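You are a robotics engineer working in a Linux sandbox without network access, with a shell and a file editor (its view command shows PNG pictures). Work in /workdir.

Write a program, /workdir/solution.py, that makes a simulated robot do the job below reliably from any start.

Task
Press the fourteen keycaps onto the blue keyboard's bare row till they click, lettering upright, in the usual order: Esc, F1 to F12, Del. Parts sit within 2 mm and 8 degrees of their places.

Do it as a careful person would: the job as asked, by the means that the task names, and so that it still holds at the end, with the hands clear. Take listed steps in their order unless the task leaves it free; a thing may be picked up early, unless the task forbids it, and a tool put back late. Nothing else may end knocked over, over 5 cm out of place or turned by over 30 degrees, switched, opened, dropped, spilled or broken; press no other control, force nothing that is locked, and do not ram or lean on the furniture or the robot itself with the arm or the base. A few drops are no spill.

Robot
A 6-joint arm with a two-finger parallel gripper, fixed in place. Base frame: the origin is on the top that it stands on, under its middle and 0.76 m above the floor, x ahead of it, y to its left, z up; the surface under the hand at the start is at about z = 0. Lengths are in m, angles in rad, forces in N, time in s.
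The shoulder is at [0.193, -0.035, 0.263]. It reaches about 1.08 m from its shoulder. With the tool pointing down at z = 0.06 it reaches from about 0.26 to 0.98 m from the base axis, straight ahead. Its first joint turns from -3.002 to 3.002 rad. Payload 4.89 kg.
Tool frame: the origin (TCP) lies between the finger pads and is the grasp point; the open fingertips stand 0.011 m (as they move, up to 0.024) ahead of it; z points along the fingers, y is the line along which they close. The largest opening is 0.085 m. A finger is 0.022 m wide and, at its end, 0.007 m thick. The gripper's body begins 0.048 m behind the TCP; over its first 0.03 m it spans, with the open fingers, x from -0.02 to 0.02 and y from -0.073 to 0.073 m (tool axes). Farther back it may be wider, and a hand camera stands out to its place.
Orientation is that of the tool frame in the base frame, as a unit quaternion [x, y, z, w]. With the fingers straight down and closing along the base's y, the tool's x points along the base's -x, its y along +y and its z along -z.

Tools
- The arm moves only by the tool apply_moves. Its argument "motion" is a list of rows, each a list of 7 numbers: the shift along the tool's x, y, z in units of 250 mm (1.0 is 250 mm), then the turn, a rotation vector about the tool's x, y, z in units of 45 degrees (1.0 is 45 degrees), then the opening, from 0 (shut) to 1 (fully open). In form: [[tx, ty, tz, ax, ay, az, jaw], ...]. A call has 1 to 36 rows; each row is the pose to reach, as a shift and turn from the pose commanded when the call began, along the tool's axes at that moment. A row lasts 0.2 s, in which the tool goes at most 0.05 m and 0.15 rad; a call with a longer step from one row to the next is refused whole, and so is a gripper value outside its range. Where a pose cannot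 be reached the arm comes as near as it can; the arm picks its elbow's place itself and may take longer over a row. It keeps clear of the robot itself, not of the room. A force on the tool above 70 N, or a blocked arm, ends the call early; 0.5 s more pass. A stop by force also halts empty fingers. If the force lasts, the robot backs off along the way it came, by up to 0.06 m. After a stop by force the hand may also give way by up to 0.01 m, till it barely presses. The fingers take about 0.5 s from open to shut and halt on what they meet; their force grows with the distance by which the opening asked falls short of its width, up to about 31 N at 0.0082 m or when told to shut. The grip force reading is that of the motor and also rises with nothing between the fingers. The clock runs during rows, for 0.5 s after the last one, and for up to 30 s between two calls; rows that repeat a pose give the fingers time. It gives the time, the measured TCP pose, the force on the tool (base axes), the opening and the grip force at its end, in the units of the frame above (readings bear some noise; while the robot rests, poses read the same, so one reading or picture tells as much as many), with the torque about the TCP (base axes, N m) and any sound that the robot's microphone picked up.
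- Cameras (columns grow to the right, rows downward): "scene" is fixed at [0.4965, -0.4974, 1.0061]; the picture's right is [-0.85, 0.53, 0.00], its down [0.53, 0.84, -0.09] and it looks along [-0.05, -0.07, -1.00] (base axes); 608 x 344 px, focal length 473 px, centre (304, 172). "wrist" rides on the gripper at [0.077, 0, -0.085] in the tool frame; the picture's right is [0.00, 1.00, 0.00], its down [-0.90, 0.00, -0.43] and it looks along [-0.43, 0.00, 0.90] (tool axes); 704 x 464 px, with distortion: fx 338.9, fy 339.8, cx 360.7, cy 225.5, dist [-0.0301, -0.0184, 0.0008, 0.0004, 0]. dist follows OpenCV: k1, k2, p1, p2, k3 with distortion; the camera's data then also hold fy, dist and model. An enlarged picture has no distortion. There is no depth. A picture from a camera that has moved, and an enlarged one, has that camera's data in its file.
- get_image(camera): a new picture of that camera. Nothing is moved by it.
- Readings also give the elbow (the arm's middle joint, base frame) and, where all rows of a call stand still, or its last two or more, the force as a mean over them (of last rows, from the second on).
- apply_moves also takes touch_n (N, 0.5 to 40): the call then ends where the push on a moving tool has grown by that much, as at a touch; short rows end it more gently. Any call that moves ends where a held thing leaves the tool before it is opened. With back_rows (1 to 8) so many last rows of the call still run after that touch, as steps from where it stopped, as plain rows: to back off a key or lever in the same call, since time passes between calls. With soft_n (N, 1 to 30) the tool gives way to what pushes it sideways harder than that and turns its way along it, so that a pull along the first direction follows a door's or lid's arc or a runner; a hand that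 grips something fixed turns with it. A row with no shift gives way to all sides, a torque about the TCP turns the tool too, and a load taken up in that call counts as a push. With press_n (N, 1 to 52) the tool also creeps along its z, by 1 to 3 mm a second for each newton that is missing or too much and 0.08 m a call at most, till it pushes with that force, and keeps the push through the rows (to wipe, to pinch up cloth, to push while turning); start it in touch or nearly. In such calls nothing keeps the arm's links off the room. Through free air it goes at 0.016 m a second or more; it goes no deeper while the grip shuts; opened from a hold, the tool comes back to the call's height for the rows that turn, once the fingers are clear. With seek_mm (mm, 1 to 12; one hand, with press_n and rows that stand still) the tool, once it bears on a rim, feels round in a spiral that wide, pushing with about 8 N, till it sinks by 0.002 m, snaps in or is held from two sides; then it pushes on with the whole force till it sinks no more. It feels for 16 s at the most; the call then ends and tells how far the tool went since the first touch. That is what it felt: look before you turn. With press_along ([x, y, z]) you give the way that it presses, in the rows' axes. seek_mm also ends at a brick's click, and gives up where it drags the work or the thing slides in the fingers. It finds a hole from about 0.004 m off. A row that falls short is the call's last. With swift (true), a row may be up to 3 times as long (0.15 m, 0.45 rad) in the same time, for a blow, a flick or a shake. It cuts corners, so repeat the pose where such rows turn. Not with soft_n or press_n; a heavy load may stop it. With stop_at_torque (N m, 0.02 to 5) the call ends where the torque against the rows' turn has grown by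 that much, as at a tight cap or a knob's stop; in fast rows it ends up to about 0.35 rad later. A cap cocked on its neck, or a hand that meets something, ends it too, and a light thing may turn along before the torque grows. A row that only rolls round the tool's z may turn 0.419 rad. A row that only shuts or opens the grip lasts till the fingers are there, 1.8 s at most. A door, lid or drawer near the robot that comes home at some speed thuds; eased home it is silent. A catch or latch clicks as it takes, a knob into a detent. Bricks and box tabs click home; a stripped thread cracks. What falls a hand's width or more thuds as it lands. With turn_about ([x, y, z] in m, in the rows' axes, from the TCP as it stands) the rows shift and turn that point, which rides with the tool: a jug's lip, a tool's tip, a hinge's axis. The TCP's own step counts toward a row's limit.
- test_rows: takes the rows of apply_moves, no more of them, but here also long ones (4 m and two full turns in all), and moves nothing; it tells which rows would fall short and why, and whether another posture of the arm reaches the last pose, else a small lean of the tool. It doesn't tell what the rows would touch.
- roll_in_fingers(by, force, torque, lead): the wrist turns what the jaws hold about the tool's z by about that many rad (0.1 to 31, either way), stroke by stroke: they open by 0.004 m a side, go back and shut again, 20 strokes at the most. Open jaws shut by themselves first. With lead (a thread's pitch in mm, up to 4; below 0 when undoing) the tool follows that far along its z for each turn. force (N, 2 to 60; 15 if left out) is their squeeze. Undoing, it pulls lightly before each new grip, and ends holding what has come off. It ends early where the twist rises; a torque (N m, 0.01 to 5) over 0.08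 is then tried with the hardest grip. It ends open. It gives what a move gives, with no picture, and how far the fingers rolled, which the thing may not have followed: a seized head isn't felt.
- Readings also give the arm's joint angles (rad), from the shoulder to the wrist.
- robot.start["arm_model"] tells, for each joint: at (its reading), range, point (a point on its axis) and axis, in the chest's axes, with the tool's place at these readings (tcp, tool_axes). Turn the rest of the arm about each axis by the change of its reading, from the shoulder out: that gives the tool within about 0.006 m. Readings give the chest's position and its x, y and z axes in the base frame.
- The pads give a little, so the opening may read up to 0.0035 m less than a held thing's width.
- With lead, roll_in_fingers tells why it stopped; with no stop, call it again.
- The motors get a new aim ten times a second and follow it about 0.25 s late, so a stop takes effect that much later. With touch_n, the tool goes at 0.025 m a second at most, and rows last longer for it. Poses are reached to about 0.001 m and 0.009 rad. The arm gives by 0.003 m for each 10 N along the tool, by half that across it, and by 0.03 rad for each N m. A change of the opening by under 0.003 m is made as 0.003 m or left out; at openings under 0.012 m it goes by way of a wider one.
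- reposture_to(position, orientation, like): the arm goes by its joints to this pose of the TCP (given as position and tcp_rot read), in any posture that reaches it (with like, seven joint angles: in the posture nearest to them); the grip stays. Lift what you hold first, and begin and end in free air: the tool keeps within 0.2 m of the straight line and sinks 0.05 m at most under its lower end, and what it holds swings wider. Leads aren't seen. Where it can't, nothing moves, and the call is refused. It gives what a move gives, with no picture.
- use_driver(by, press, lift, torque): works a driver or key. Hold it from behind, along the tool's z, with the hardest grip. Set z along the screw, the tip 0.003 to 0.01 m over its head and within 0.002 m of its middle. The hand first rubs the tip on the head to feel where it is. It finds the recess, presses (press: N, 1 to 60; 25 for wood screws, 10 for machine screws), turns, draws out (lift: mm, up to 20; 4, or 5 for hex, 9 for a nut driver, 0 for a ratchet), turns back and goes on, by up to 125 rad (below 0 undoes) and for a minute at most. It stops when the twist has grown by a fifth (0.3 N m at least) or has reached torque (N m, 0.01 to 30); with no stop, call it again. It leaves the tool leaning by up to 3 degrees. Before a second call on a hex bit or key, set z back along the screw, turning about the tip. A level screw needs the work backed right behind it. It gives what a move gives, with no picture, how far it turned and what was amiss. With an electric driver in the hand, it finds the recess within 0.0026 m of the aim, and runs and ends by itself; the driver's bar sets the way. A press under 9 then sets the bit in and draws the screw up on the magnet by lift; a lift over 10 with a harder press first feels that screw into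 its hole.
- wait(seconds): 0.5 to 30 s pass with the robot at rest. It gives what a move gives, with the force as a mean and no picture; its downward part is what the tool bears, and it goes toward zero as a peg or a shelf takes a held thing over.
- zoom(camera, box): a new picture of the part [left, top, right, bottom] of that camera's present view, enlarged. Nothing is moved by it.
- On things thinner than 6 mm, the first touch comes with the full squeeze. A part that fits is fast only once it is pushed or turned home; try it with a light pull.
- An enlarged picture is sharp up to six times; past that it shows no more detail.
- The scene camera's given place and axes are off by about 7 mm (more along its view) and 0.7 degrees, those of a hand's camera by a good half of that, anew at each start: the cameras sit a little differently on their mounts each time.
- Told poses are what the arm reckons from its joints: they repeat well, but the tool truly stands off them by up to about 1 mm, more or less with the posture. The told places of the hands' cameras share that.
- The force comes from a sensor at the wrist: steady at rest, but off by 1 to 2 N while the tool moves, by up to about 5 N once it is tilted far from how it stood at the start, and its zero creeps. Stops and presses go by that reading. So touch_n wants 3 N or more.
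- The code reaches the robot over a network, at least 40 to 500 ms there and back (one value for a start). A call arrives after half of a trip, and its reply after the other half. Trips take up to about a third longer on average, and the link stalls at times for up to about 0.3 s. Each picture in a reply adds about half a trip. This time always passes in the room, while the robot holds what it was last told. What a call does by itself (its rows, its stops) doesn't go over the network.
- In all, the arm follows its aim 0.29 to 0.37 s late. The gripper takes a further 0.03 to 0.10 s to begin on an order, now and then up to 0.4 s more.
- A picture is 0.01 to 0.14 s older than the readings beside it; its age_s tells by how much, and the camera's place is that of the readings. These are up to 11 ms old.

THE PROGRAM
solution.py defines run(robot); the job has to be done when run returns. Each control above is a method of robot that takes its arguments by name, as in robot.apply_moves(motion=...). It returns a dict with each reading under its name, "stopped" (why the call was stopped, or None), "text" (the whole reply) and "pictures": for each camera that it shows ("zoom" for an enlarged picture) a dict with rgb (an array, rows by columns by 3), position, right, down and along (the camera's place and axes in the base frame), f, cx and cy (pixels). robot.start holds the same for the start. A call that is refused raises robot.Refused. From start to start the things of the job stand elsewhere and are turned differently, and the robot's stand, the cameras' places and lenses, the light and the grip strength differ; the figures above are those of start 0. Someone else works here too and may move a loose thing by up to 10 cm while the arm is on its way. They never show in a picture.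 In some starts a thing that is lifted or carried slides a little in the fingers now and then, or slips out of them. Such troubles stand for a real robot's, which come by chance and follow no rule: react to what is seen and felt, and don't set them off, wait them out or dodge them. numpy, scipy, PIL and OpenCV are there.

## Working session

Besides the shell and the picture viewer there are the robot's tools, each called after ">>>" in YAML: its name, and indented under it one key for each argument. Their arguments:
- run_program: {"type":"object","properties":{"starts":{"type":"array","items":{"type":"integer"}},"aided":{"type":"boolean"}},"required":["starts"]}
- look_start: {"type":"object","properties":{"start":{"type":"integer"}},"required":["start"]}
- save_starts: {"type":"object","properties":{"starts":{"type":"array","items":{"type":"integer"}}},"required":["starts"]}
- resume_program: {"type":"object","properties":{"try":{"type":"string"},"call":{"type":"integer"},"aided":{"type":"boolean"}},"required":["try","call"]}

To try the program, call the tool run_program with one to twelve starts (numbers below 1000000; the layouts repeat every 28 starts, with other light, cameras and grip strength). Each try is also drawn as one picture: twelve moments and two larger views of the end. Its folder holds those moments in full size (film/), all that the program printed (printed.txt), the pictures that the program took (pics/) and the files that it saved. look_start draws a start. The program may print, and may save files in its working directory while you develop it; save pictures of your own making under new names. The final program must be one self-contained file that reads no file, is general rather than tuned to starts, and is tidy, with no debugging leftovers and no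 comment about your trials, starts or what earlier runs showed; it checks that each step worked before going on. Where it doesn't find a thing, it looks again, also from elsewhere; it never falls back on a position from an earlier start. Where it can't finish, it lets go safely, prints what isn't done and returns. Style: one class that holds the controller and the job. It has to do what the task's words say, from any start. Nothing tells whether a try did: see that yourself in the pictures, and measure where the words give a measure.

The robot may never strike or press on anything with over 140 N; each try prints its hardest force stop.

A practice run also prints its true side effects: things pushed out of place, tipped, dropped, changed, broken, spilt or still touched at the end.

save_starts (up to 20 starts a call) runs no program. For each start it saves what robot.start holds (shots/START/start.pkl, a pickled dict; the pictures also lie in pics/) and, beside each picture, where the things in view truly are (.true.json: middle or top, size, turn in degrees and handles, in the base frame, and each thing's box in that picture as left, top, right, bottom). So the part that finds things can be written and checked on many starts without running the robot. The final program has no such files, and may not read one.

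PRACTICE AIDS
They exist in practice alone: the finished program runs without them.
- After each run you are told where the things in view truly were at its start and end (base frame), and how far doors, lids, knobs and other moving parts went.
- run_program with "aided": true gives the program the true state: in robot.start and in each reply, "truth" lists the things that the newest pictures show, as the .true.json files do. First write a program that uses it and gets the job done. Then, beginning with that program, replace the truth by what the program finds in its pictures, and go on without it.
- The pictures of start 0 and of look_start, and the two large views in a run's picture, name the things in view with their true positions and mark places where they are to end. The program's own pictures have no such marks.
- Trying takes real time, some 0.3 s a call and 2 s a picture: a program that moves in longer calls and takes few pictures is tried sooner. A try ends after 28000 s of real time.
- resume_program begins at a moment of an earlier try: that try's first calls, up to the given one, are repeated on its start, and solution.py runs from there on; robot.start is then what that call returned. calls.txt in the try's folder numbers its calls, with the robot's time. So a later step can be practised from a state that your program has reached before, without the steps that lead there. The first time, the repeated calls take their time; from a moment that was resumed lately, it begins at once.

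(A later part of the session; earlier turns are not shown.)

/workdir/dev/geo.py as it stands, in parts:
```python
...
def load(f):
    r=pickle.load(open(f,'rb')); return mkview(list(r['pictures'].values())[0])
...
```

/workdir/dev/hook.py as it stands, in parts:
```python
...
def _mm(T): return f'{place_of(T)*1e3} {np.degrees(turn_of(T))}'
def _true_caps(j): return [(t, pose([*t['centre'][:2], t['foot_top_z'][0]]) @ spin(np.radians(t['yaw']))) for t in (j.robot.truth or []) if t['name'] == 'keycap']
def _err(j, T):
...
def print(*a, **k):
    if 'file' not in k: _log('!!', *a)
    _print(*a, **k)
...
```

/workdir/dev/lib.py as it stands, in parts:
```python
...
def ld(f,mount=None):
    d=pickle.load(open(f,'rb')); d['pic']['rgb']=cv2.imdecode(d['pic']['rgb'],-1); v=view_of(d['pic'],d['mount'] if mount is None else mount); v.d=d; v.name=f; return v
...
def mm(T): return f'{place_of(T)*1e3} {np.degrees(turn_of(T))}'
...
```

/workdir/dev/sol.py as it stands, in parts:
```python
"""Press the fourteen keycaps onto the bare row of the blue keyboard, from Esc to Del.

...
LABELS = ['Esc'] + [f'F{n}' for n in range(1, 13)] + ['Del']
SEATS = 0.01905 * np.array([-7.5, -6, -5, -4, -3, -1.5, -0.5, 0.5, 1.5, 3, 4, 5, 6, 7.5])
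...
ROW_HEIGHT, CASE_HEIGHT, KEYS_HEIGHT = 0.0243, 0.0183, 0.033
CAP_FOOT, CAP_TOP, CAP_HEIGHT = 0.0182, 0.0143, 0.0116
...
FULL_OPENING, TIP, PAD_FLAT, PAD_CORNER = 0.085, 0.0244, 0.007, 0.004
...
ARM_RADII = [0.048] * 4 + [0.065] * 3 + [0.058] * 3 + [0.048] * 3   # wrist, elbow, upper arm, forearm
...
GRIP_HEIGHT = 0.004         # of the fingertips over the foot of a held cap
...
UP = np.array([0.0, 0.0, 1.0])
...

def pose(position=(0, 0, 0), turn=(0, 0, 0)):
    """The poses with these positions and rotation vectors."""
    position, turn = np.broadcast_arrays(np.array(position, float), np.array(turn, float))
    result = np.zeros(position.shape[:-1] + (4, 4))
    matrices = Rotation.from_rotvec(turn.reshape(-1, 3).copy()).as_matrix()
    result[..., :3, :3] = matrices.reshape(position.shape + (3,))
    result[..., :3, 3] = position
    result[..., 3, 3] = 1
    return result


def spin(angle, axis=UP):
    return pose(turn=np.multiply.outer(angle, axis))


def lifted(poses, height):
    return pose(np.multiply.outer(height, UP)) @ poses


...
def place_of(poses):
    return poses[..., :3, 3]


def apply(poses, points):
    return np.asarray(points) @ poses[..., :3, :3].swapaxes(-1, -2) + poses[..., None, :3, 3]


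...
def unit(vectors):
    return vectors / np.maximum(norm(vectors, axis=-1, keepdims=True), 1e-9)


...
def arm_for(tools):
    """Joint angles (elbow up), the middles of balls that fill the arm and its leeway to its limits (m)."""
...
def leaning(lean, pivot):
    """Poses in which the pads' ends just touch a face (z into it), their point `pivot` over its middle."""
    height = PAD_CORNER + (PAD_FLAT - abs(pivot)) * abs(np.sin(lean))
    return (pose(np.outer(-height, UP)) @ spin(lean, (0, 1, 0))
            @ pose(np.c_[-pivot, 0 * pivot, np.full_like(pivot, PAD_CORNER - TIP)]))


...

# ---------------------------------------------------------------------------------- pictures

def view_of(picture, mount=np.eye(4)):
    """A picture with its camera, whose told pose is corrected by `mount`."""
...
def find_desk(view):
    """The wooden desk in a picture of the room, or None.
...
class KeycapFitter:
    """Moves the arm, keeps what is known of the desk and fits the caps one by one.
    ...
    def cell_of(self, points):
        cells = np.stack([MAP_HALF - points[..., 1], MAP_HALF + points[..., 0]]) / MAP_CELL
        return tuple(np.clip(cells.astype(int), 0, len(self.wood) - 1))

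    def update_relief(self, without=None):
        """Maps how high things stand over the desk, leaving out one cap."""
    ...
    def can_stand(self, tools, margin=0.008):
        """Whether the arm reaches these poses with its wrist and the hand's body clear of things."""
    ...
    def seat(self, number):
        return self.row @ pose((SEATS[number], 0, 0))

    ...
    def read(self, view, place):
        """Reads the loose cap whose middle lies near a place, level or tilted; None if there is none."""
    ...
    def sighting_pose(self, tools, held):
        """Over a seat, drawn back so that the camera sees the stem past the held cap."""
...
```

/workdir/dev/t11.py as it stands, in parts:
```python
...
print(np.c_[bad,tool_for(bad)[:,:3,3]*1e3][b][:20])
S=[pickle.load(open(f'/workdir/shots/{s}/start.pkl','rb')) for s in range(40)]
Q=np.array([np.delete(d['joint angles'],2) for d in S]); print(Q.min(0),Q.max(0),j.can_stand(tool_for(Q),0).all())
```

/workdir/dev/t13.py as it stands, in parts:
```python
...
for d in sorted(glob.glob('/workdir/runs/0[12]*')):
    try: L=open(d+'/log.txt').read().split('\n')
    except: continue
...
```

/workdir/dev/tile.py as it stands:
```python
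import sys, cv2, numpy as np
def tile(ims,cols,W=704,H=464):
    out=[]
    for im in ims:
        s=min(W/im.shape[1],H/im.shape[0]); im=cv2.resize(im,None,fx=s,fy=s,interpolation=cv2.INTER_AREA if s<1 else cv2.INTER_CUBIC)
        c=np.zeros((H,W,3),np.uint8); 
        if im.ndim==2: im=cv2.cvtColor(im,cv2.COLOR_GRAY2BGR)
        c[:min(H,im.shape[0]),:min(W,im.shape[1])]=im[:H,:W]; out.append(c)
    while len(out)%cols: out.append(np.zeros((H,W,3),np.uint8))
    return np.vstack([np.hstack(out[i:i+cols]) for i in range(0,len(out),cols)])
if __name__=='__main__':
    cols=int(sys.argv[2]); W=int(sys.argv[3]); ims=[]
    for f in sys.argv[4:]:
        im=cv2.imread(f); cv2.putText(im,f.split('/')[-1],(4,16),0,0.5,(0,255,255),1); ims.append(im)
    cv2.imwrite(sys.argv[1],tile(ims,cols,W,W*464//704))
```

View /workdir/dev/o.png

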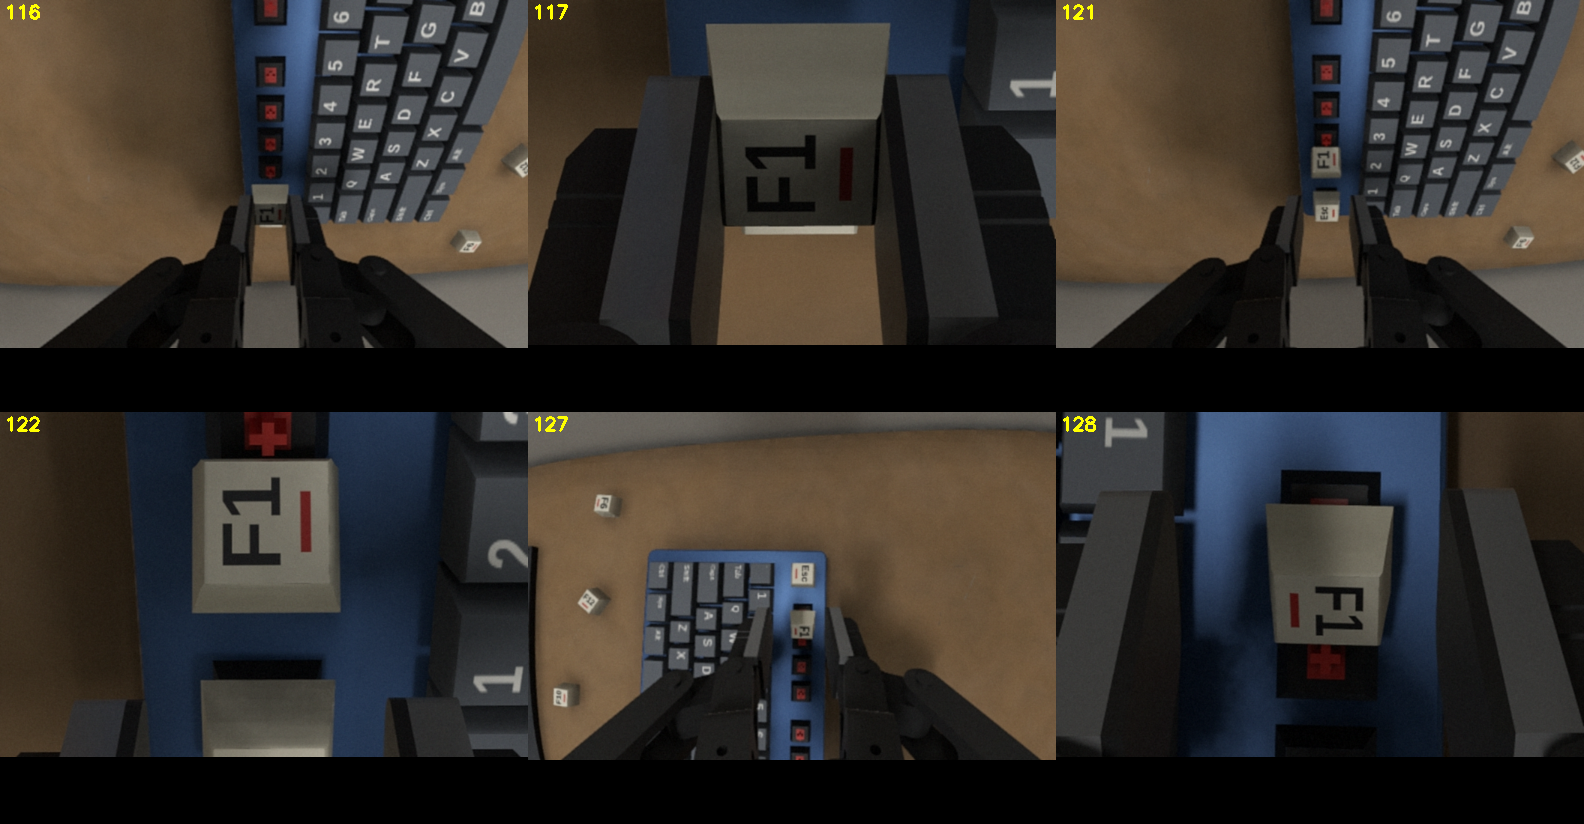

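```bash
cd /workdir/dev; cat sol.py | head -20; cat build.py; cat > t14.py <<'E'
from lib import *
import re
nums=lambda s:[float(x) for x in re.findall(r'-?\d+\.?\d*(?:e-?\d+)?',s)]
R=[]
for d in sorted(glob.glob('/workdir/runs/020_*')):
    L=open(d+'/log.txt').read().split('\n')
    for i,l in enumerate(L):
        if l.startswith('  touch set_on_switch') and L[i-2].startswith('  seat') and 'None' not in L[i-2]:
            h=L[i-3]; n=LABELS.index(h.split()[1]); c=int(L[i-5].split()[0][1:])
            v=ld(glob.glob(f'{d}/v{c:04d}_*')[0]); T=v.d['truth']
            kb=[t for t in T if 'keyboard' in t['name']][0]
            row=v.d['row']@pose((*np.array(nums(L[i-2].split('[',1)[1])[:2])/1e3,0))
            trow=pose([*kb['centre'][:2],kb['foot_top_z'][0]+ROW_HEIGHT])@spin(np.radians(kb['yaw']))@pose((0,.053,0))
            se=(apply(row,[(SEATS[n],0,0)])-apply(trow,[(SEATS[n],0,0)]))[0]*1e3
            ce=np.array(nums(h.split('ERR')[1])[:3])
            e=row[:3,:3].T@(ce-se)
            ray=row[:3,:3].T@unit(place_of(v.d['tool']@v.d['held'])-place_of(v.pose))
            tz=nums(l.split('[')[1])[2]-3
            s=[x for x in L[i:i+8] if x.startswith('  sits')]
            sit=nums(s[0].split('[',1)[1]) if s else [9]*6
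            R.append([int(d.split('start')[1]),n,*e,ray[0]/-ray[2],tz,nums(h.split('tip')[1])[0],float(h.split()[2]),*sit[:3],sit[5]])
R=np.array(R); np.save('t14.npy',R)
for s in np.unique(R[:,0]):
    r=R[R[:,0]==s]; print(int(s)); print(r[:,1:] if s in(26,13) else r[:,2:].std(0))
E
python3 t14.py
```

```text
"""Press the fourteen keycaps onto the bare row of the blue keyboard, from Esc to Del.

Poses are 4x4 matrices in the base frame, and most helpers take stacks of them. A cap's frame lies
in the middle of its foot, x along its lettering and z through its top. The row's frame lies in the
middle of the bare row, x from Esc to Del, at the level of a seated cap's foot.
"""
import base64
import itertools
import zlib
from types import SimpleNamespace

import cv2
import numpy as np
from numpy.linalg import inv, norm
from scipy import ndimage
from scipy.optimize import least_squares
from scipy.spatial.transform import Rotation

# The keyboard, its caps and their surroundings (m).
LABELS = ['Esc'] + [f'F{n}' for n in range(1, 13)] + ['Del']
import sys,os
R='/workdir/'
parts=[p for p in ('a_head.py','b_vision.py','c_job.py') if os.path.exists(R+'src/'+p)]
s=''.join(open(R+'src/'+p).read() for p in parts).replace('@LETTERS@',open(R+'tmp/letters.txt').read())
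open(R+'dev/sol.py','w').write(s)
for h in sys.argv[1:]: s+='\n'+open(R+'dev/'+h).read()
if len(parts)==3: open(R+'solution.py','w').write(s)
7
[0.7  0.41 0.53 0.46 0.5  0.59 0.   0.51 0.27 0.42 0.83]
11
[0.67 0.3  0.58 0.53 0.5  0.52 0.   0.46 0.22 0.47 1.16]
13
[[ 0.    0.5  -0.41 -0.16 -0.49  0.34  4.6   0.99 -0.42 -0.22  0.38  0.38]
 [ 1.   -0.5  -0.6  -1.53 -0.49 -0.23  3.7   0.99 -0.6  -0.32 -0.13 -0.14]
 [ 2.    0.14 -0.14 -0.97 -0.43  0.02  6.2   0.99 -0.21  0.12  0.32  0.15]
 [ 3.   -0.18 -0.17 -0.89 -0.39  0.32  3.3   0.99 -0.11 -0.07  0.23  0.12]
 [ 4.    0.04 -1.17 -1.34 -0.31  0.24  2.8   0.99 -0.36 -0.04 -0.28  0.16]
 [ 5.    1.18 -0.65  0.52 -0.23  1.58  3.5   0.99  0.04  0.07  1.06 -0.47]
 [ 6.    0.34 -1.36 -0.18 -0.15  1.01  2.4   0.99 -0.93  0.1   0.44  0.06]
 [ 7.    0.01 -1.52  0.31 -0.08  1.69  3.    0.98 -0.26 -0.21  0.79 -0.18]
 [ 8.    0.6  -1.15  0.2  -0.15  2.03  3.2   0.99 -0.41 -0.5   0.72 -0.19]
 [ 9.    0.91 -1.46  0.29 -0.08  1.19  5.    0.99 -0.49 -0.2   0.72 -0.31]
 [10.    1.82 -1.64 -0.93 -0.26  0.47  3.8   1.    0.69  0.06  1.1   0.23]
 [11.    1.41 -1.61  0.04 -0.08  1.37  3.8   0.97  0.03  0.05  0.62  0.55]
 [12.    1.36 -0.97 -0.05 -0.09  1.21  5.5   0.99 -0.06  0.41  0.59  0.89]
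 [13.    0.77 -1.77  0.2  -0.01  0.92  4.1   0.98  0.05  0.12  0.81  0.29]]
17
[0.64 0.67 0.59 0.45 0.67 0.52 0.   0.33 0.28 0.32 0.4 ]
18
[0.92 0.52 2.26 0.16 4.18 0.73 0.01 2.63 2.62 2.42 2.66]
26
[[ 0.    0.1  -2.05 -0.5   0.37  0.98  4.1   0.99 -0.01  0.26  0.75 -0.15]
 [ 1.   -3.49 -1.97 -2.73 -0.87  1.46  4.2   0.99  6.68 -0.34 -0.99  0.78]
 [ 2.   -2.16 -1.97 -0.49  0.46  1.92  4.5   0.99 -1.89 -0.14  0.91 -0.03]
 [ 3.   -0.19 -1.48 -0.76  0.45  0.53  4.    0.99  0.14  0.52  0.7  -0.77]
 [ 4.    0.97 -1.61 -2.14  0.75  0.56  3.6   0.99  1.03 -0.12 -0.21  1.19]
 [ 5.   -0.96 -1.79  0.16  0.47  0.96  3.9   1.    0.41  0.05  1.03 -0.26]
 [ 6.   -0.77 -1.68 -0.71  0.23  0.98  4.3   0.99 -0.17  0.16  0.69 -1.38]
 [ 7.   -1.63 -1.86 -1.44 -0.46  0.26  3.5   1.   -0.26  0.3   0.5  -0.15]
 [ 8.   -0.63 -0.93 -0.19  0.46  1.12  3.9   1.    0.19  0.12  0.75  0.08]
 [ 9.   -0.27 -0.75 -0.55  0.46  0.75  3.5   1.    0.42  0.55  0.81 -0.15]
 [10.    0.54 -0.87 -0.51  0.45  1.5   4.2   1.    0.22  0.18  0.71 -0.32]
 [11.   -0.16 -0.52 -1.08  0.45  0.23  4.1   1.    0.41  0.42  0.53  0.05]
 [12.   -0.3  -0.5  -0.53  0.44 -0.02  4.7   1.    0.15  0.48  0.84 -0.11]
 [13.   -2.28 -0.74 -1.63 -0.47 -0.43  4.6   1.   -0.61 -0.12  0.05  0.14]
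 [ 1.   -2.36 -2.5  -2.08 -0.87  0.62  4.2   0.99 -0.35 -0.19  0.28  0.39]]
```

```bash
cd /workdir/dev; cat t12.py | head -40; cat > t15.py <<'E'
from lib import *
import re
from multiprocessing import Pool
nums=lambda s:[float(x) for x in re.findall(r'-?\d+\.?\d*(?:e-?\d+)?',s)]
R=[]
for d in sorted(glob.glob('/workdir/runs/020_*')+glob.glob('/workdir/runs/019_*')+glob.glob('/workdir/runs/017_*')):
    L=open(d+'/log.txt').read().split('\n')
    for i,l in enumerate(L):
        if l.startswith('  read') and 'None' not in l and 'tilt 0' in l and 'pick/look_again' in L[i-2]+L[i-1]+'' or (l.startswith('  read') and 'None' not in l and 'tilt 0' in l and i+1<len(L) and L[i+1].startswith('  grip')):
            if not L[i-1].startswith('#'): continue
            c=int(L[i-1].split()[0][1:]); f=glob.glob(f'{d}/v{c:04d}_*')
            if not f: continue
            v=ld(f[0]); p=l.split(']',1)[1]; n=LABELS.index(p.split()[0]); pos=np.array(nums(p.split('[')[1]))/1e3; yaw=nums(p.split('[')[2])[2]
            e=nums(l.split('ERR')[1]); ray=pos+UP*CAP_HEIGHT-place_of(v.pose); D=norm(ray); ray/=D
            local=spin(-np.radians(yaw))[:3,:3]@ray
            R.append([int(d.split('runs/')[1][:3])*100+int(d.split('start')[1]),n,e[2],D*1e3,*local,float(p.split()[1])])
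R=np.array(R); np.save('t15.npy',R); print(len(R))
R=R[abs(R[:,2])<4]
S=np.unique(R[:,0]); y=R[:,2]
obl=np.degrees(np.arccos(-R[:,6]))
A=np.c_[R[:,0][:,None]==S,(R[:,1][:,None]==np.arange(14)),(R[:,4]**2),(R[:,5]**2),R[:,4],R[:,5]].astype(float)
x=np.linalg.solve(A.T@A+np.diag([0]*len(S)+[.5]*14+[.01]*4),A.T@y)
print('start',dict(zip(S.astype(int),x[:len(S)].round(1)))); print('label',x[len(S):-4]); print('view',x[-4:]); print(y.std(),(y-A@x).std())
for lo in range(0,60,10):
    m=(obl>=lo)&(obl<lo+10); print(lo,m.sum(),y[m].mean().round(2) if m.any() else '',y[m].std().round(2) if m.any() else '')
E
python3 t15.py
```

```text
from lib import *
import re
out=[]
for d in sorted(glob.glob('/workdir/runs/01[679]_*')):
    L=open(d+'/log.txt').read().split('\n')
    for a,b in zip(L,L[1:]):
        if 'measure_held/close_up' in a and b.startswith('  held'):
            c=int(a.split()[0][1:]); n=LABELS.index(b.split()[1]); v=ld(f'{d}/v{c:04d}_zoom.pkl'); cap=v.d['tool']@v.d['held']
            lean=np.degrees(np.arcsin(v.d['tool'][2,0]))
            if lean<-12: continue
            r=read_cap(v,cap,np.where(abs(v.d['held'][1,:2])>.7,.1,.02),np.linspace(-.24,.24,5),[n])
            T=min((pose([*t['centre'][:2],t['centre'][2]-CAP_HEIGHT/2])@spin(np.radians(t['yaw'])) for t in v.d['truth'] if t['name']=='keycap'),key=lambda T:gap(T,r.pose)[0])
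            old=[float(x) for x in re.findall(r'-?\d+\.?\d*',b.split('ERR')[1])][:3]
            out.append([float(b.split()[2]),r.score,*(place_of(r.pose)-place_of(T))*1e3,*old,lean])
o=np.array(out); np.set_printoptions(precision=3); print(len(o)); print(np.quantile(o,[0,.02,.1,.5,.9,1],axis=0)); print(o.std(0))
278
start {np.int64(1703): np.float64(-0.1), np.int64(1704): np.float64(-0.6), np.int64(1712): np.float64(-1.4), np.int64(1725): np.float64(0.6), np.int64(1904): np.float64(-0.7), np.int64(1912): np.float64(-1.1), np.int64(2007): np.float64(-1.0), np.int64(2011): np.float64(-1.4), np.int64(2013): np.float64(-0.7), np.int64(2017): np.float64(-0.4), np.int64(2018): np.float64(-0.9), np.int64(2026): np.float64(-0.3)}
label [ 0.16 -0.42  0.21 -0.22 -0.95  0.45 -0.22  0.42  0.23  0.19  0.41 -0.09 -0.14 -0.03]
view [-1.05 -1.91  0.07  0.69]
0.7888266948287223 0.5136961296127306
0 55 -0.56 0.5
10 80 -0.7 0.61
20 111 -0.83 0.82
30 23 -0.76 1.08
40 8 -1.24 1.35
50 1 -3.62 0.0
```

```bash
cd /workdir/dev; python3 rep.py 020_start17 | awk '!s[$2 $3 $4 $5]++' | head -20 | cut -c1-250; cat > t16.py <<'E'
from lib import *
def job_from(d,c=None):
    fs=sorted(glob.glob(f'/workdir/runs/{d}/v*_get_.pkl')); v=ld(fs[-1] if c is None else glob.glob(f'/workdir/runs/{d}/v{c:04d}*')[0])
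    j=KeycapFitter.__new__(KeycapFitter); D=v.d
    j.row,j.desk,j.bounds,j.tones,j.mount=D['row'],D['desk'],D['bounds'],D['tones'],D['mount']; j.tool=j.aim=D['tool']; j.level=j.row[2,3]-ROW_HEIGHT
    j.eye=pose((0.077,0,-0.085))@pose(turn=Rotation.from_matrix(np.array([[0,1,0],[-.9,0,-.43],[-.43,0,.9]]).T).as_rotvec())
    j.middle=apply(j.row,[(0,-.053,-ROW_HEIGHT)])[0]
    r=cv2.imread(f'/workdir/runs/{d}/relief.png'); j.wood=((r[...,1]>0)*1.-(r[...,2]>0)).astype(np.float32); j.seated=set(); j.loose={}; j.barred=[]; j.held=None; j.update_relief(); return j
if __name__=='__main__':
    j=job_from('020_start17'); print(mm(j.row), j.bounds, mm(j.desk))
    for n in (11,12,13):
        print(n,place_of(j.seat(n)),apply(inv(j.desk),[place_of(j.seat(n))]))
        for q in (0,np.pi):
            out=[]
            for lean in np.radians(np.arange(-40,60,5)):
                hand=pose(-UP*GRIP_HEIGHT)@leaning(np.array([lean]),-PAD_FLAT*np.clip(np.array([lean])/.45,-1,1))
                t=j.seat(n)@spin(q)@spin(np.pi,(0,1,0))@hand; held=inv(t)@j.seat(n)
                s=j.sighting_pose(t,held)
                out.append(f"{np.degrees(lean):.0f}:{arm_for(t)[2][0]*1e3:.0f}{'+' if j.can_stand(t,.005)[0] else 'x'}{'+' if j.can_stand(s,.005)[0] else 'x'}")
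            print('  ',' '.join(out))
E
python3 t16.py
```

```text
== 020_start17
  #58   row [14, 14, 14, 13, 11] mount [-3.68  1.16  5.14] [-0.12 -0.05 -0.43] level -20.0 ERR [ 0.53  1.43 -0.  ] [0.   0.   0.75]
    survey [0, 1, 2, 3, 4, 5, 6, 7, 8, 9, 10, 11, 12, 13] strays 2 tones [ 0.02  0.63 99.71] bounds [ -728.68   151.32 -1145.51  -575.58] [ -737.73   142.27 -1124.33  -573.54]
  #280 t456 fit/pick/feel_down 11 [ 385.6 -447.8    9.6] F [-0.3, -0.5, 0.8] w 0.0269 0.2  stopped in row 11: the force on
  #645 !! F12: no grip on it suits its seat
  #812 !! Del: no grip on it suits its seat
  #996   held Del 0.998 vs plan [-3.23  0.22  0.01] [ 0.02 -0.58  0.27] tip 3.9 ERR [ 0.24 -0.73 -0.9 ] [-0.03 -0.69  0.53] tilt 0
  #1100 !! Not fitted: Del
  #1100 !! calls 1100 time 1833.5 cpu 39
  leans 10 10 10 10 10 10 5 35* 5 -5* 0 -10 -10 -10 -10 -10 10* 5* 15* 10* 5* 10* 5* 10* 20*s 10* 10* 5* 15* 10* 5* 0* 5* 15*s 20* 15* 10* 15* 10* 15* 10* 15* 5* 0* 20* 5*s 20* 10* 25* 0* 15* 5* 10* 10* 15* 10* 15* 20* 5* 5* 0*s 10* 5* 20* 0* 5* 15* 
[ 523.79 -730.52    4.3 ] [  0.     0.   -55.25] [-0.73  0.15 -1.15 -0.58] [0. 0. 0.] [ 0.  0. 45.]
11 [ 0.58 -0.81  0.  ] [[-0.16 -0.98  0.  ]]
   -40:66++ -35:66++ -30:65++ -25:59++ -20:43++ -15:25++ -10:6++ -5:-15xx 0:-36xx 5:-58xx 10:-81xx 15:-104xx 20:-128xx 25:-151xx 30:-176xx 35:-200xx 40:-224xx 45:-247xx 50:-269xx 55:-291xx
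   -40:-224xx -35:-200xx -30:-176xx -25:-151xx -20:-128xx -15:-104xx -10:-81xx -5:-58xx 0:-36xx 5:-15xx 10:4xx 15:4xx 20:4xx 25:4xx 30:4xx 35:3xx 40:2xx 45:1xx 50:0xx 55:-1xx
12 [ 0.59 -0.82  0.  ] [[-0.17 -1.    0.  ]]
   -40:61++ -35:61++ -30:55++ -25:40++ -20:24++ -15:6++ -10:-14xx -5:-34xx 0:-55xx 5:-78xx 10:-100xx 15:-124xx 20:-147xx 25:-171xx 30:-195xx 35:-219xx 40:-243xx 45:-266xx 50:-289xx 55:-310xx
   -40:-243xx -35:-219xx -30:-195xx -25:-171xx -20:-147xx -15:-124xx -10:-100xx -5:-78xx 0:-55xx 5:-34xx 10:-14xx 15:4xx 20:4xx 25:3xx 30:3xx 35:3xx 40:2xx 45:1xx 50:-0xx 55:-1xx
13 [ 0.61 -0.85  0.  ] [[-0.17 -1.03  0.  ]]
   -40:50++ -35:39++ -30:26++ -25:11++ -20:-5xx -15:-23xx -10:-42xx -5:-63xx 0:-84xx 5:-106xx 10:-129xx 15:-152xx 20:-176xx 25:-199xx 30:-224xx 35:-248xx 40:-272xx 45:-295xx 50:-317xx 55:-339xx
   -40:-272xx -35:-248xx -30:-224xx -25:-199xx -20:-176xx -15:-152xx -10:-129xx -5:-106xx 0:-84xx 5:-63xx 10:-42xx 15:-23xx 20:-5xx 25:3xx 30:3xx 35:2xx 40:1xx 45:0xx 50:-1xx 55:-2xx
```

```bash
cd /workdir/dev; ls ../shots/0 ../shots/0/pics; cat > t17.py <<'E'
from lib import *
import sol
def job_true(s):
    st=pickle.load(open(f'/workdir/shots/{s}/start.pkl','rb'))
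    T=json.load(open(glob.glob(f'/workdir/shots/{s}/pics/*scene.true.json')[0])); T=T if isinstance(T,list) else T.get('things',T.get('truth'))
    kb=[t for t in T if 'keyboard' in t['name']][0]
    j=KeycapFitter.__new__(KeycapFitter); j.row=pose([*kb['centre'][:2],kb['foot_top_z'][0]+ROW_HEIGHT])@spin(np.radians(kb['yaw']))@pose((0,.053,0))
    j.desk,j.bounds=find_desk(view_of(st['pictures']['scene'])); j.rough_bounds=j.bounds.copy(); j.level=j.row[2,3]-ROW_HEIGHT
    j.note=None; j.tool=j.aim=pose(st['position'],Rotation.from_quat(st['tcp_rot']).as_rotvec()); j.eye=inv(j.tool)@view_of(st['pictures']['wrist']).told
    j.middle=apply(j.row,[(0,-.053,-ROW_HEIGHT)])[0]; j.T=T; j.st=st
    j.wood=np.ones((1400,1400),np.float32); j.seated=set(); j.loose={}; j.barred=[]; j.held=None; j.update_relief(); return j
if __name__=='__main__':
  for s in range(28):
    try: j=job_true(s)
    except Exception as e: print(s,repr(e)); continue
    if s==0: print([a['range'] for a in j.st['arm_model']['joints']] if 'joints' in j.st['arm_model'] else j.st['arm_model'])
    out=[]
    for n in range(14):
        lean=np.radians(np.tile(np.arange(-40,60,5),2)); q=np.repeat([0,np.pi],20)
        hand=pose(-UP*GRIP_HEIGHT)@leaning(lean,-PAD_FLAT*np.clip(lean/.45,-1,1))
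        t=j.seat(n)@spin(q)@spin(np.pi,(0,1,0))@hand; held=inv(t)@j.seat(n)
        ok=j.can_stand(t,.005)&j.can_stand(j.sighting_pose(t,held),.005)
        l=np.degrees(lean[ok]); out.append(f'{l[abs(l-12).argmin()]:.0f}' if ok.any() else 'X')
    print(s,' '.join(f'{o:>3}' for o in out), f'rho {norm(place_of(j.seat(0))[:2]):.2f} {norm(place_of(j.seat(13))[:2]):.2f}')
E
python3 t17.py
```

```text
../shots/0:
pics
start.pkl

../shots/0/pics:
000_scene.json
000_scene.png
000_scene.true.json
000_wrist.json
000_wrist.png
000_wrist.true.json
{'at': [-1.82945, 0.09879, 0.0, 1.84534, 1.94395, 1.57062, -1.82841], 'range': [[-2.96706, 2.96706], [-1.65806, 1.95477], [0.0, 0.0], [0.03491, 2.86234], [-1.15192, 4.76475], [-2.96706, 2.96706], [-3.05433, 3.05433]], 'point': [[0.06, 0.0, 0.0], [0.1934, -0.0353, 0.0], [0.1934, -0.0353, 0.0], [0.056, -0.0423, 0.423], [-0.0373, -0.3952, 0.28], [0.0855, -0.4277, 0.28], [0.0599, -0.5243, 0.1799]], 'axis': [[0.0, 0.0, 1.0], [0.9667, -0.2558, 0.0], [0.0, 0.0, 0.0], [0.9667, -0.2558, 0.0], [-0.9667, 0.2558, 0.0], [0.2558, 0.9667, 0.0002], [0.0002, 0.0002, -1.0]], 'slides': [False, False, False, False, False, False, False], 'tcp': [0.0599, -0.5243, 0.0379], 'tool_axes': [[-1.0, 0.0011, -0.0002], [0.0011, 1.0, 0.0002], [0.0002, 0.0002, -1.0]]}
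0  10  10  10  10  10  10  10  10  10  10  10  10  10  10 rho 0.93 0.65
1  10  10  10  10  10  10  10  10  10  10  10  10  10  10 rho 0.72 1.00
2  10  10  10  10  10  10  10  10  10  10  10  10  10  10 rho 0.56 0.84
3  40  30  25  20  15  10  10  10  10  10  10  10  10  10 rho 1.06 0.82
4  10  10  10  15  20  25  30  35  40  35  30  25  20  15 rho 0.34 0.32
5  10  10  10  10  10  10  10  10  10  10  10  10  10  10 rho 0.92 0.65
6  10  10  10  10  10  10  10  10  10  10  10  10  10  10 rho 0.95 0.75
7  10  10  10  10  10  10  10  10  10  10  10  10  10  15 rho 0.67 0.95
8  10  10  10  10  10  10  10  10  10  10  10  10  10  10 rho 0.65 0.93
9  10  10  10  10  10  10  10  10  10  10  10  10  10  10 rho 0.93 0.65
10  10  10  10  10  10  10  10  10  10  10  10  10  10  10 rho 0.61 0.78
11  10  10  10  10  10  10  10  10  10  10  10  10  10  10 rho 0.96 0.67
12 -20 -15 -10  -5   0  10  10  10  10  10  10  10  10  10 rho 1.05 0.77
13  10  10  10  10  15  20  25  30  30  40  40  45  40  35 rho 0.35 0.28
14  10  10  10  10  10  10  10  10  10  10  10  10  10  10 rho 0.96 0.70
15  10  10  10  10  10  10  10  10  10  10  10  10  10  10 rho 0.95 0.76
16  10  10  10  10  10  10  10  10  10  10  10  10  10  10 rho 0.54 0.82
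17  10  10  10  10  10  10  10   5   0  -5 -10 -10 -15 -25 rho 0.76 1.04
18  10  10  15  15  20  25  30  35  40  45  40  35  30  20 rho 0.33 0.30
19  10  10  10  10  10  10  10  10  10  10  10  10  10  10 rho 0.94 0.67
20  10  10  10  10  10  10  10  10  10  10  10  10  10  10 rho 0.57 0.84
21  10  10  10  10  10  10  10  10  10  10  10  10  10  10 rho 0.90 0.70
22  10  10  10  10  10  10  10  10  10  10  10  10  10  10 rho 0.99 0.72
23  10  10  10  10  10  10  10  10  10  10  10  10  10  10 rho 0.88 0.60
24  10  10  10  10  10  10  10  10  10  10  10  10  10  10 rho 0.96 0.69
25  40  25  20  10  10  10  10  10  10  10  10  10  10  10 rho 1.08 0.80
26  15  10  10  10  10  10  10  10  10  10  10  10  10  10 rho 1.02 0.74
27  10  10  10  10  10  10  10  10  10  10  10  10  10  10 rho 0.82 0.56
```

```bash
cd /workdir; cp solution.py tmp/last_dev_solution.py; cat > solution.py <<'E'
import numpy as np
def run(robot):
    print(robot.start['joint angles'])
    for sign in (1,-1):
        a=robot.start['joint angles'][-1]
        for goal in (2.98,3.02,3.05,3.07,3.09,3.11):
            d=sign*goal-a
            rows=[[0,0,0,0,0,d*k/12/(np.pi/4),1] for k in range(1,13)]
            print(sign*goal, robot.test_rows(motion=rows)['text'][:160])
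    for sign in (-1,):
        a=robot.start['joint angles'][-1]
        d=sign*2.95-a
        r=robot.apply_moves(motion=[[0,0,0,0,0,d*k/12/(np.pi/4),1] for k in range(1,13)]); print(r['joint angles'])
        for k in range(8):
            r=robot.apply_moves(motion=[[0,0,0,0,0,sign*0.02/(np.pi/4),1]]*2); print(r['joint angles'],r['position'],r['stopped'],r['text'][:100])
E
```

```text
(no output)
```

>>> run_program:
  starts: [0]
  aided: true

```text
start 0: the program ran to its end; ended at 15 s after 21 calls; force stops 0; side effects: none; picture: runs/021_start0/film.png
truly, at the start (base frame, m): blue keyboard middle [0.36, -0.698, -0.003], turned 124.0 degrees; keycap middle [0.503, -0.407, -0.014], turned 44.0 degrees; keycap middle [0.715, -0.77, -0.014], turned -113.0 degrees; keycap middle [0.535, -0.434, -0.014], turned 16.0 degrees; keycap middle [0.539, -0.611, -0.01], turned -83.0 degrees; keycap middle [0.623, -0.74, -0.01], turned -17.0 degrees; keycap middle [0.583, -0.462, -0.014], turned 70.0 degrees; keycap middle [0.476, -0.51, -0.01], turned -47.0 degrees; keycap middle [0.663, -0.559, -0.014], turned -40.0 degrees; keycap middle [0.521, -0.5, -0.01], turned 160.0 degrees; keycap middle [0.7, -0.622, -0.014], turned 110.0 degrees; keycap middle [0.609, -0.54, -0.014], turned 106.0 degrees; keycap middle [0.397, -0.497, -0.01], turned 139.0 degrees; keycap middle [0.586, -0.827, -0.014], turned 48.0 degrees; keycap middle [0.459, -0.571, -0.01], turned -145.0 degrees; warming plate dial middle [0.042, -0.485, 0.03], turned to -90.0 degrees (shut -90.0, open 90.0)
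truly, at the end (base frame, m): blue keyboard middle [0.36, -0.698, -0.003], turned 124.0 degrees; keycap middle [0.503, -0.407, -0.014], turned 44.0 degrees; keycap middle [0.715, -0.77, -0.014], turned -113.0 degrees; keycap middle [0.535, -0.434, -0.014], turned 16.0 degrees; keycap middle [0.539, -0.611, -0.01], turned -83.0 degrees; keycap middle [0.623, -0.74, -0.01], turned -17.0 degrees; keycap middle [0.583, -0.462, -0.014], turned 70.0 degrees; keycap middle [0.476, -0.51, -0.01], turned -47.0 degrees; keycap middle [0.663, -0.559, -0.014], turned -40.0 degrees; keycap middle [0.521, -0.5, -0.01], turned 160.0 degrees; keycap middle [0.7, -0.622, -0.014], turned 110.0 degrees; keycap middle [0.609, -0.54, -0.014], turned 106.0 degrees; keycap middle [0.397, -0.497, -0.01], turned 139.0 degrees; keycap middle [0.586, -0.827, -0.014], turned 48.0 degrees; keycap middle [0.459, -0.571, -0.01], turned -145.0 degrees; warming plate dial middle [0.042, -0.485, 0.03], turned to -90.0 degrees (shut -90.0, open 90.0)
truly, parts that move: warming plate dial turns from -90 (shut) to 90 (open) degrees: -90 at the start, -90 to -90 on the way, -90 at the end
[-1.829, 0.099, 0.0, 1.845, 1.944, 1.571, -1.829]
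2.98 every row is in reach
3.02 every row is in reach
3.05 every row is in reach
3.07 every row is in reach
3.09 every row is in reach
3.11 every row is in reach
-2.98 every row is in reach
-3.02 every row is in reach
-3.05 every row is in reach
-3.07 every row is in reach
-3.09 every row is in reach
-3.11 every row is in reach
[-1.829, 0.099, 0.0, 1.845, 1.943, 1.573, -2.946]
[-1.829, 0.099, 0.0, 1.845, 1.943, 1.573, -2.965] [0.0599, -0.5241, 0.3004] None time: 5.2
position: [0.0599, -0.5241, 0.3004]
tcp_rot: [-0.539, 0.842, 0.001, 0.0]
force: [0.4, -0.5
[-1.829, 0.099, 0.0, 1.845, 1.944, 1.573, -2.986] [0.0599, -0.5241, 0.3004] None time: 6.3
position: [0.0599, -0.5241, 0.3004]
tcp_rot: [-0.547, 0.837, 0.001, 0.0]
force: [0.0, -0.3
[-1.829, 0.099, 0.0, 1.845, 1.944, 1.573, -3.005] [0.0599, -0.5241, 0.3003] None time: 7.4
position: [0.0599, -0.5241, 0.3003]
tcp_rot: [-0.555, 0.832, 0.001, 0.0]
force: [0.1, -0.1
[-1.829, 0.099, 0.0, 1.843, 1.941, 1.573, -3.032] [0.0599, -0.5241, 0.3013] None time: 8.4
position: [0.0599, -0.5241, 0.3013]
tcp_rot: [-0.566, 0.825, 0.001, 0.0]
force: [0.3, -0.3
[-1.829, 0.099, 0.0, 1.843, 1.941, 1.573, -3.049] [0.0599, -0.5241, 0.3012] None time: 9.6
position: [0.0599, -0.5241, 0.3012]
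tcp_rot: [-0.573, 0.82, 0.001, 0.0]
force: [0.6, -0.5,
[-1.829, 0.099, 0.0, 1.845, 1.943, 1.573, -3.058] [0.0598, -0.5241, 0.3011] None time: 11.5
position: [0.0598, -0.5241, 0.3011]
tcp_rot: [-0.577, 0.817, 0.001, 0.0]
force: [0.0, -0.
[-1.826, 0.101, 0.0, 1.841, 1.941, 1.573, -3.063] [0.0617, -0.5252, 0.3011] None time: 13.4
position: [0.0617, -0.5252, 0.3011]
tcp_rot: [-0.581, 0.814, 0.001, 0.0]
force: [0.2, 0.1
[-1.815, 0.105, 0.0, 1.838, 1.939, 1.581, -3.063] [0.0642, -0.5254, 0.3011] None time: 14.6
position: [0.0642, -0.5254, 0.3011]
tcp_rot: [-0.584, 0.811, 0.005, -0.002]
force: [0.1,
```

```bash
cd /workdir/dev; cat > fin.py <<'E'
from lib import *
for d in sorted(sum([glob.glob(f'/workdir/runs/{int(a):03d}_*') for a in sys.argv[1:]],[])):
    fs=sorted(glob.glob(d+'/v*_get_.pkl'))
    if not fs: continue
    T=pickle.load(open(fs[-1],'rb'))['truth']
    if not T: continue
    kb=[t for t in T if 'keyboard' in t['name']][0]
    row=pose([*kb['centre'][:2],kb['foot_top_z'][0]+ROW_HEIGHT])@spin(np.radians(kb['yaw']))@pose((0,.053,0))
    C=[t for t in T if t['name']=='keycap']; P=apply(inv(row),[t['centre'] for t in C]); o=np.argsort(P[:,0])
    print(d.split('/')[-1],len(C),'yaw',[int((C[i]['yaw']-kb['yaw']+180)%360-180) for i in o],'tilt',max(t['tilt'] for t in C),'dx',np.round([(P[i,0]-SEATS[abs(SEATS-P[i,0]).argmin()])*1e3 for i in o]).astype(int), 'z',np.unique(P[:,2].round(4))*1e3)
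E
python3 fin.py 17 19 20
```

```text
017_start12 14 yaw [0, 0, -1, 1, 0, 0, 0, 0, 0, 0, 0, 0, 0, 0] tilt 0 dx [1 1 0 0 0 1 0 0 0 1 0 0 0 0] z [5.7]
017_start25 14 yaw [1, 1, 0, 0, 1, 0, 1, 1, 0, 1, 1, 0, 0, 1] tilt 0 dx [ 0  0 -1  0 -1  0  0  0  0 -1  0 -1  0  0] z [5.7]
017_start3 14 yaw [0, 0, 0, 0, 1, 0, 0, 0, 0, 0, 0, 0, 0, 0] tilt 0 dx [ 0  0  0  0  0  0  0  0  0  0 -1  0  0  0] z [5.7]
017_start4 14 yaw [-73, 0, 0, 1, 1, 0, 0, 0, 1, 1, 23, 0, 1, 0] tilt 0 dx [-61   0   0   0   0   0   0   0   0   0  -4   0   0   0] z [-18.3 -14.3   5.7]
019_start12 14 yaw [0, 0, 0, 0, 1, 0, 0, 1, 0, 0, 0, 0, 0, 0] tilt 0 dx [1 1 0 0 0 0 0 0 0 0 0 0 0 0] z [5.7 6.7]
019_start4 14 yaw [-1, 0, 0, 0, 0, 1, 0, 0, -3, 0, 0, 1, 0, 1] tilt 0 dx [ 0  0  0  0  0  0  0 -1 -1  0  0  0  0  0] z [5.7 6.7]
020_start11 14 yaw [4, 0, 0, 0, 0, 0, 0, 0, 0, 0, 0, 0, 1, 0] tilt 0 dx [ 0  0  0 -1  0  0  0 -1  0 -1  0  0 -1 -1] z [5.7]
020_start13 14 yaw [1, 0, 1, 0, 0, 0, 0, 0, 0, 0, 0, 0, 1, 0] tilt 0 dx [-1 -1 -1 -1 -1  0 -1 -1 -1 -1 -1 -1  0 -1] z [5.7]
020_start17 14 yaw [-35, 0, 1, 0, 0, 0, 1, 1, 0, -1, 0, 1, 0, 0] tilt 0 dx [-116    0    0    0    0    1    0    0    0    0    0    0    0    0] z [-14.3   5.7]
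020_start18 14 yaw [1, -156, 0, 0, 0, -1, 0, 0, 0, 0, 0, -90, 1, -63] tilt 29 dx [  0  10   0   0   0   0   0   0   0   0   0  -8   2 -12] z [-18.3   5.7  27.7]
020_start26 14 yaw [-1, 0, -1, -1, 1, -1, -2, 0, 0, 0, -1, 0, 0, 0] tilt 0 dx [0 1 1 0 0 1 1 0 0 1 1 0 0 1] z [5.7]
020_start7 14 yaw [0, 0, 0, 0, 0, -3, -1, 0, 0, 0, 0, 1, 0, 0] tilt 0 dx [1 0 0 0 0 0 0 0 0 0 0 0 0 0] z [5.7]
```

```bash
cd /workdir/dev; cat > t18.py <<'E'
from t16 import *
j=job_from('020_start18',373); print(mm(j.row), j.bounds, mm(j.desk))
v=ld(glob.glob('/workdir/runs/020_start18/v0373*')[0]); t=lifted(v.d['tool'],-.046)
a,b,l=arm_for(t); print(a,l); print(np.c_[b*1e3,apply(inv(j.desk),b)*1e3,np.array(ARM_RADII)*1e3, j.relief[j.cell_of(b)]*1e3])
print([(x['name'],x['centre']) for x in v.d['truth'] if x['name']!='keycap'])
E
python3 t18.py; grep -h 'blocked' ../runs/0[12]*/log.txt | cut -c1-170; ls ../runs/020_start18/film | head -20
```

```text
[280.03 -23.78  24.12] [ 0.    0.   93.34] [-0.23  0.65 -0.34  0.23] [0. 0. 0.] [0. 0. 0.]
[-0.49  0.87  2.34  3.87  2.04 -2.61] 0.039109938006794215
[[ 395.07   -3.49  144.66  395.07   -3.49  144.66   48.     33.  ]
 [ 362.26  -65.32  144.66  362.26  -65.32  144.66   48.     33.  ]
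 [ 334.13 -118.32  144.66  334.13 -118.32  144.66   48.     33.  ]
 [ 315.38 -153.65  144.66  315.38 -153.65  144.66   48.     33.  ]
 [ 338.46 -170.42  535.84  338.46 -170.42  535.84   65.     33.  ]
 [ 380.65  -90.93  535.84  380.65  -90.93  535.84   65.     33.  ]
 [ 422.84  -11.43  535.84  422.84  -11.43  535.84   65.      0.  ]
 [ 209.17   72.54  344.85  209.17   72.54  344.85   58.      0.  ]
 [ 266.73   41.98  399.42  266.73   41.98  399.42   58.     18.3 ]
 [ 338.69    3.79  467.63  338.69    3.79  467.63   58.     33.  ]
 [ 341.6  -149.45  438.04  341.6  -149.45  438.04   48.     33.  ]
 [ 335.36 -146.14  340.25  335.36 -146.14  340.25   48.     33.  ]
 [ 329.12 -142.83  242.45  329.12 -142.83  242.45   48.     33.  ]]
[('blue keyboard', [0.335, -0.021, 0.017]), ('drying tray', [0.508, -0.152, 0.004])]
#39 t61 survey/look_at/travel 4 [726.1 128.8 147.8] F [0.0, 0.4, 0.3] w 0.0272 0.1  stopped in row 3: the arm was blocked (forearm on something outside); the commanded po
#109 t196 survey/look_at/travel 2 [ 45.5 253.5 190.8] F [0.8, 0.5, 0.5] w 0.0268 0.0  stopped in row 2: the arm was blocked (upper arm on something outside); the commande
#375 t598 fit/pick/feel_down 11 [ 519.9 -213.6   34.5] F [-3.7, -1.3, -0.3] w 0.0267 0.1  stopped in row 10: the arm was blocked (forearm on something outside); the comma
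00_0s.png
01_23s.png
02_61s.png
03_84s.png
04_123s.png
05_154s.png
06_221s.png
07_281s.png
08_393s.png
09_491s.png
10_649s.png
11_696s.png
```

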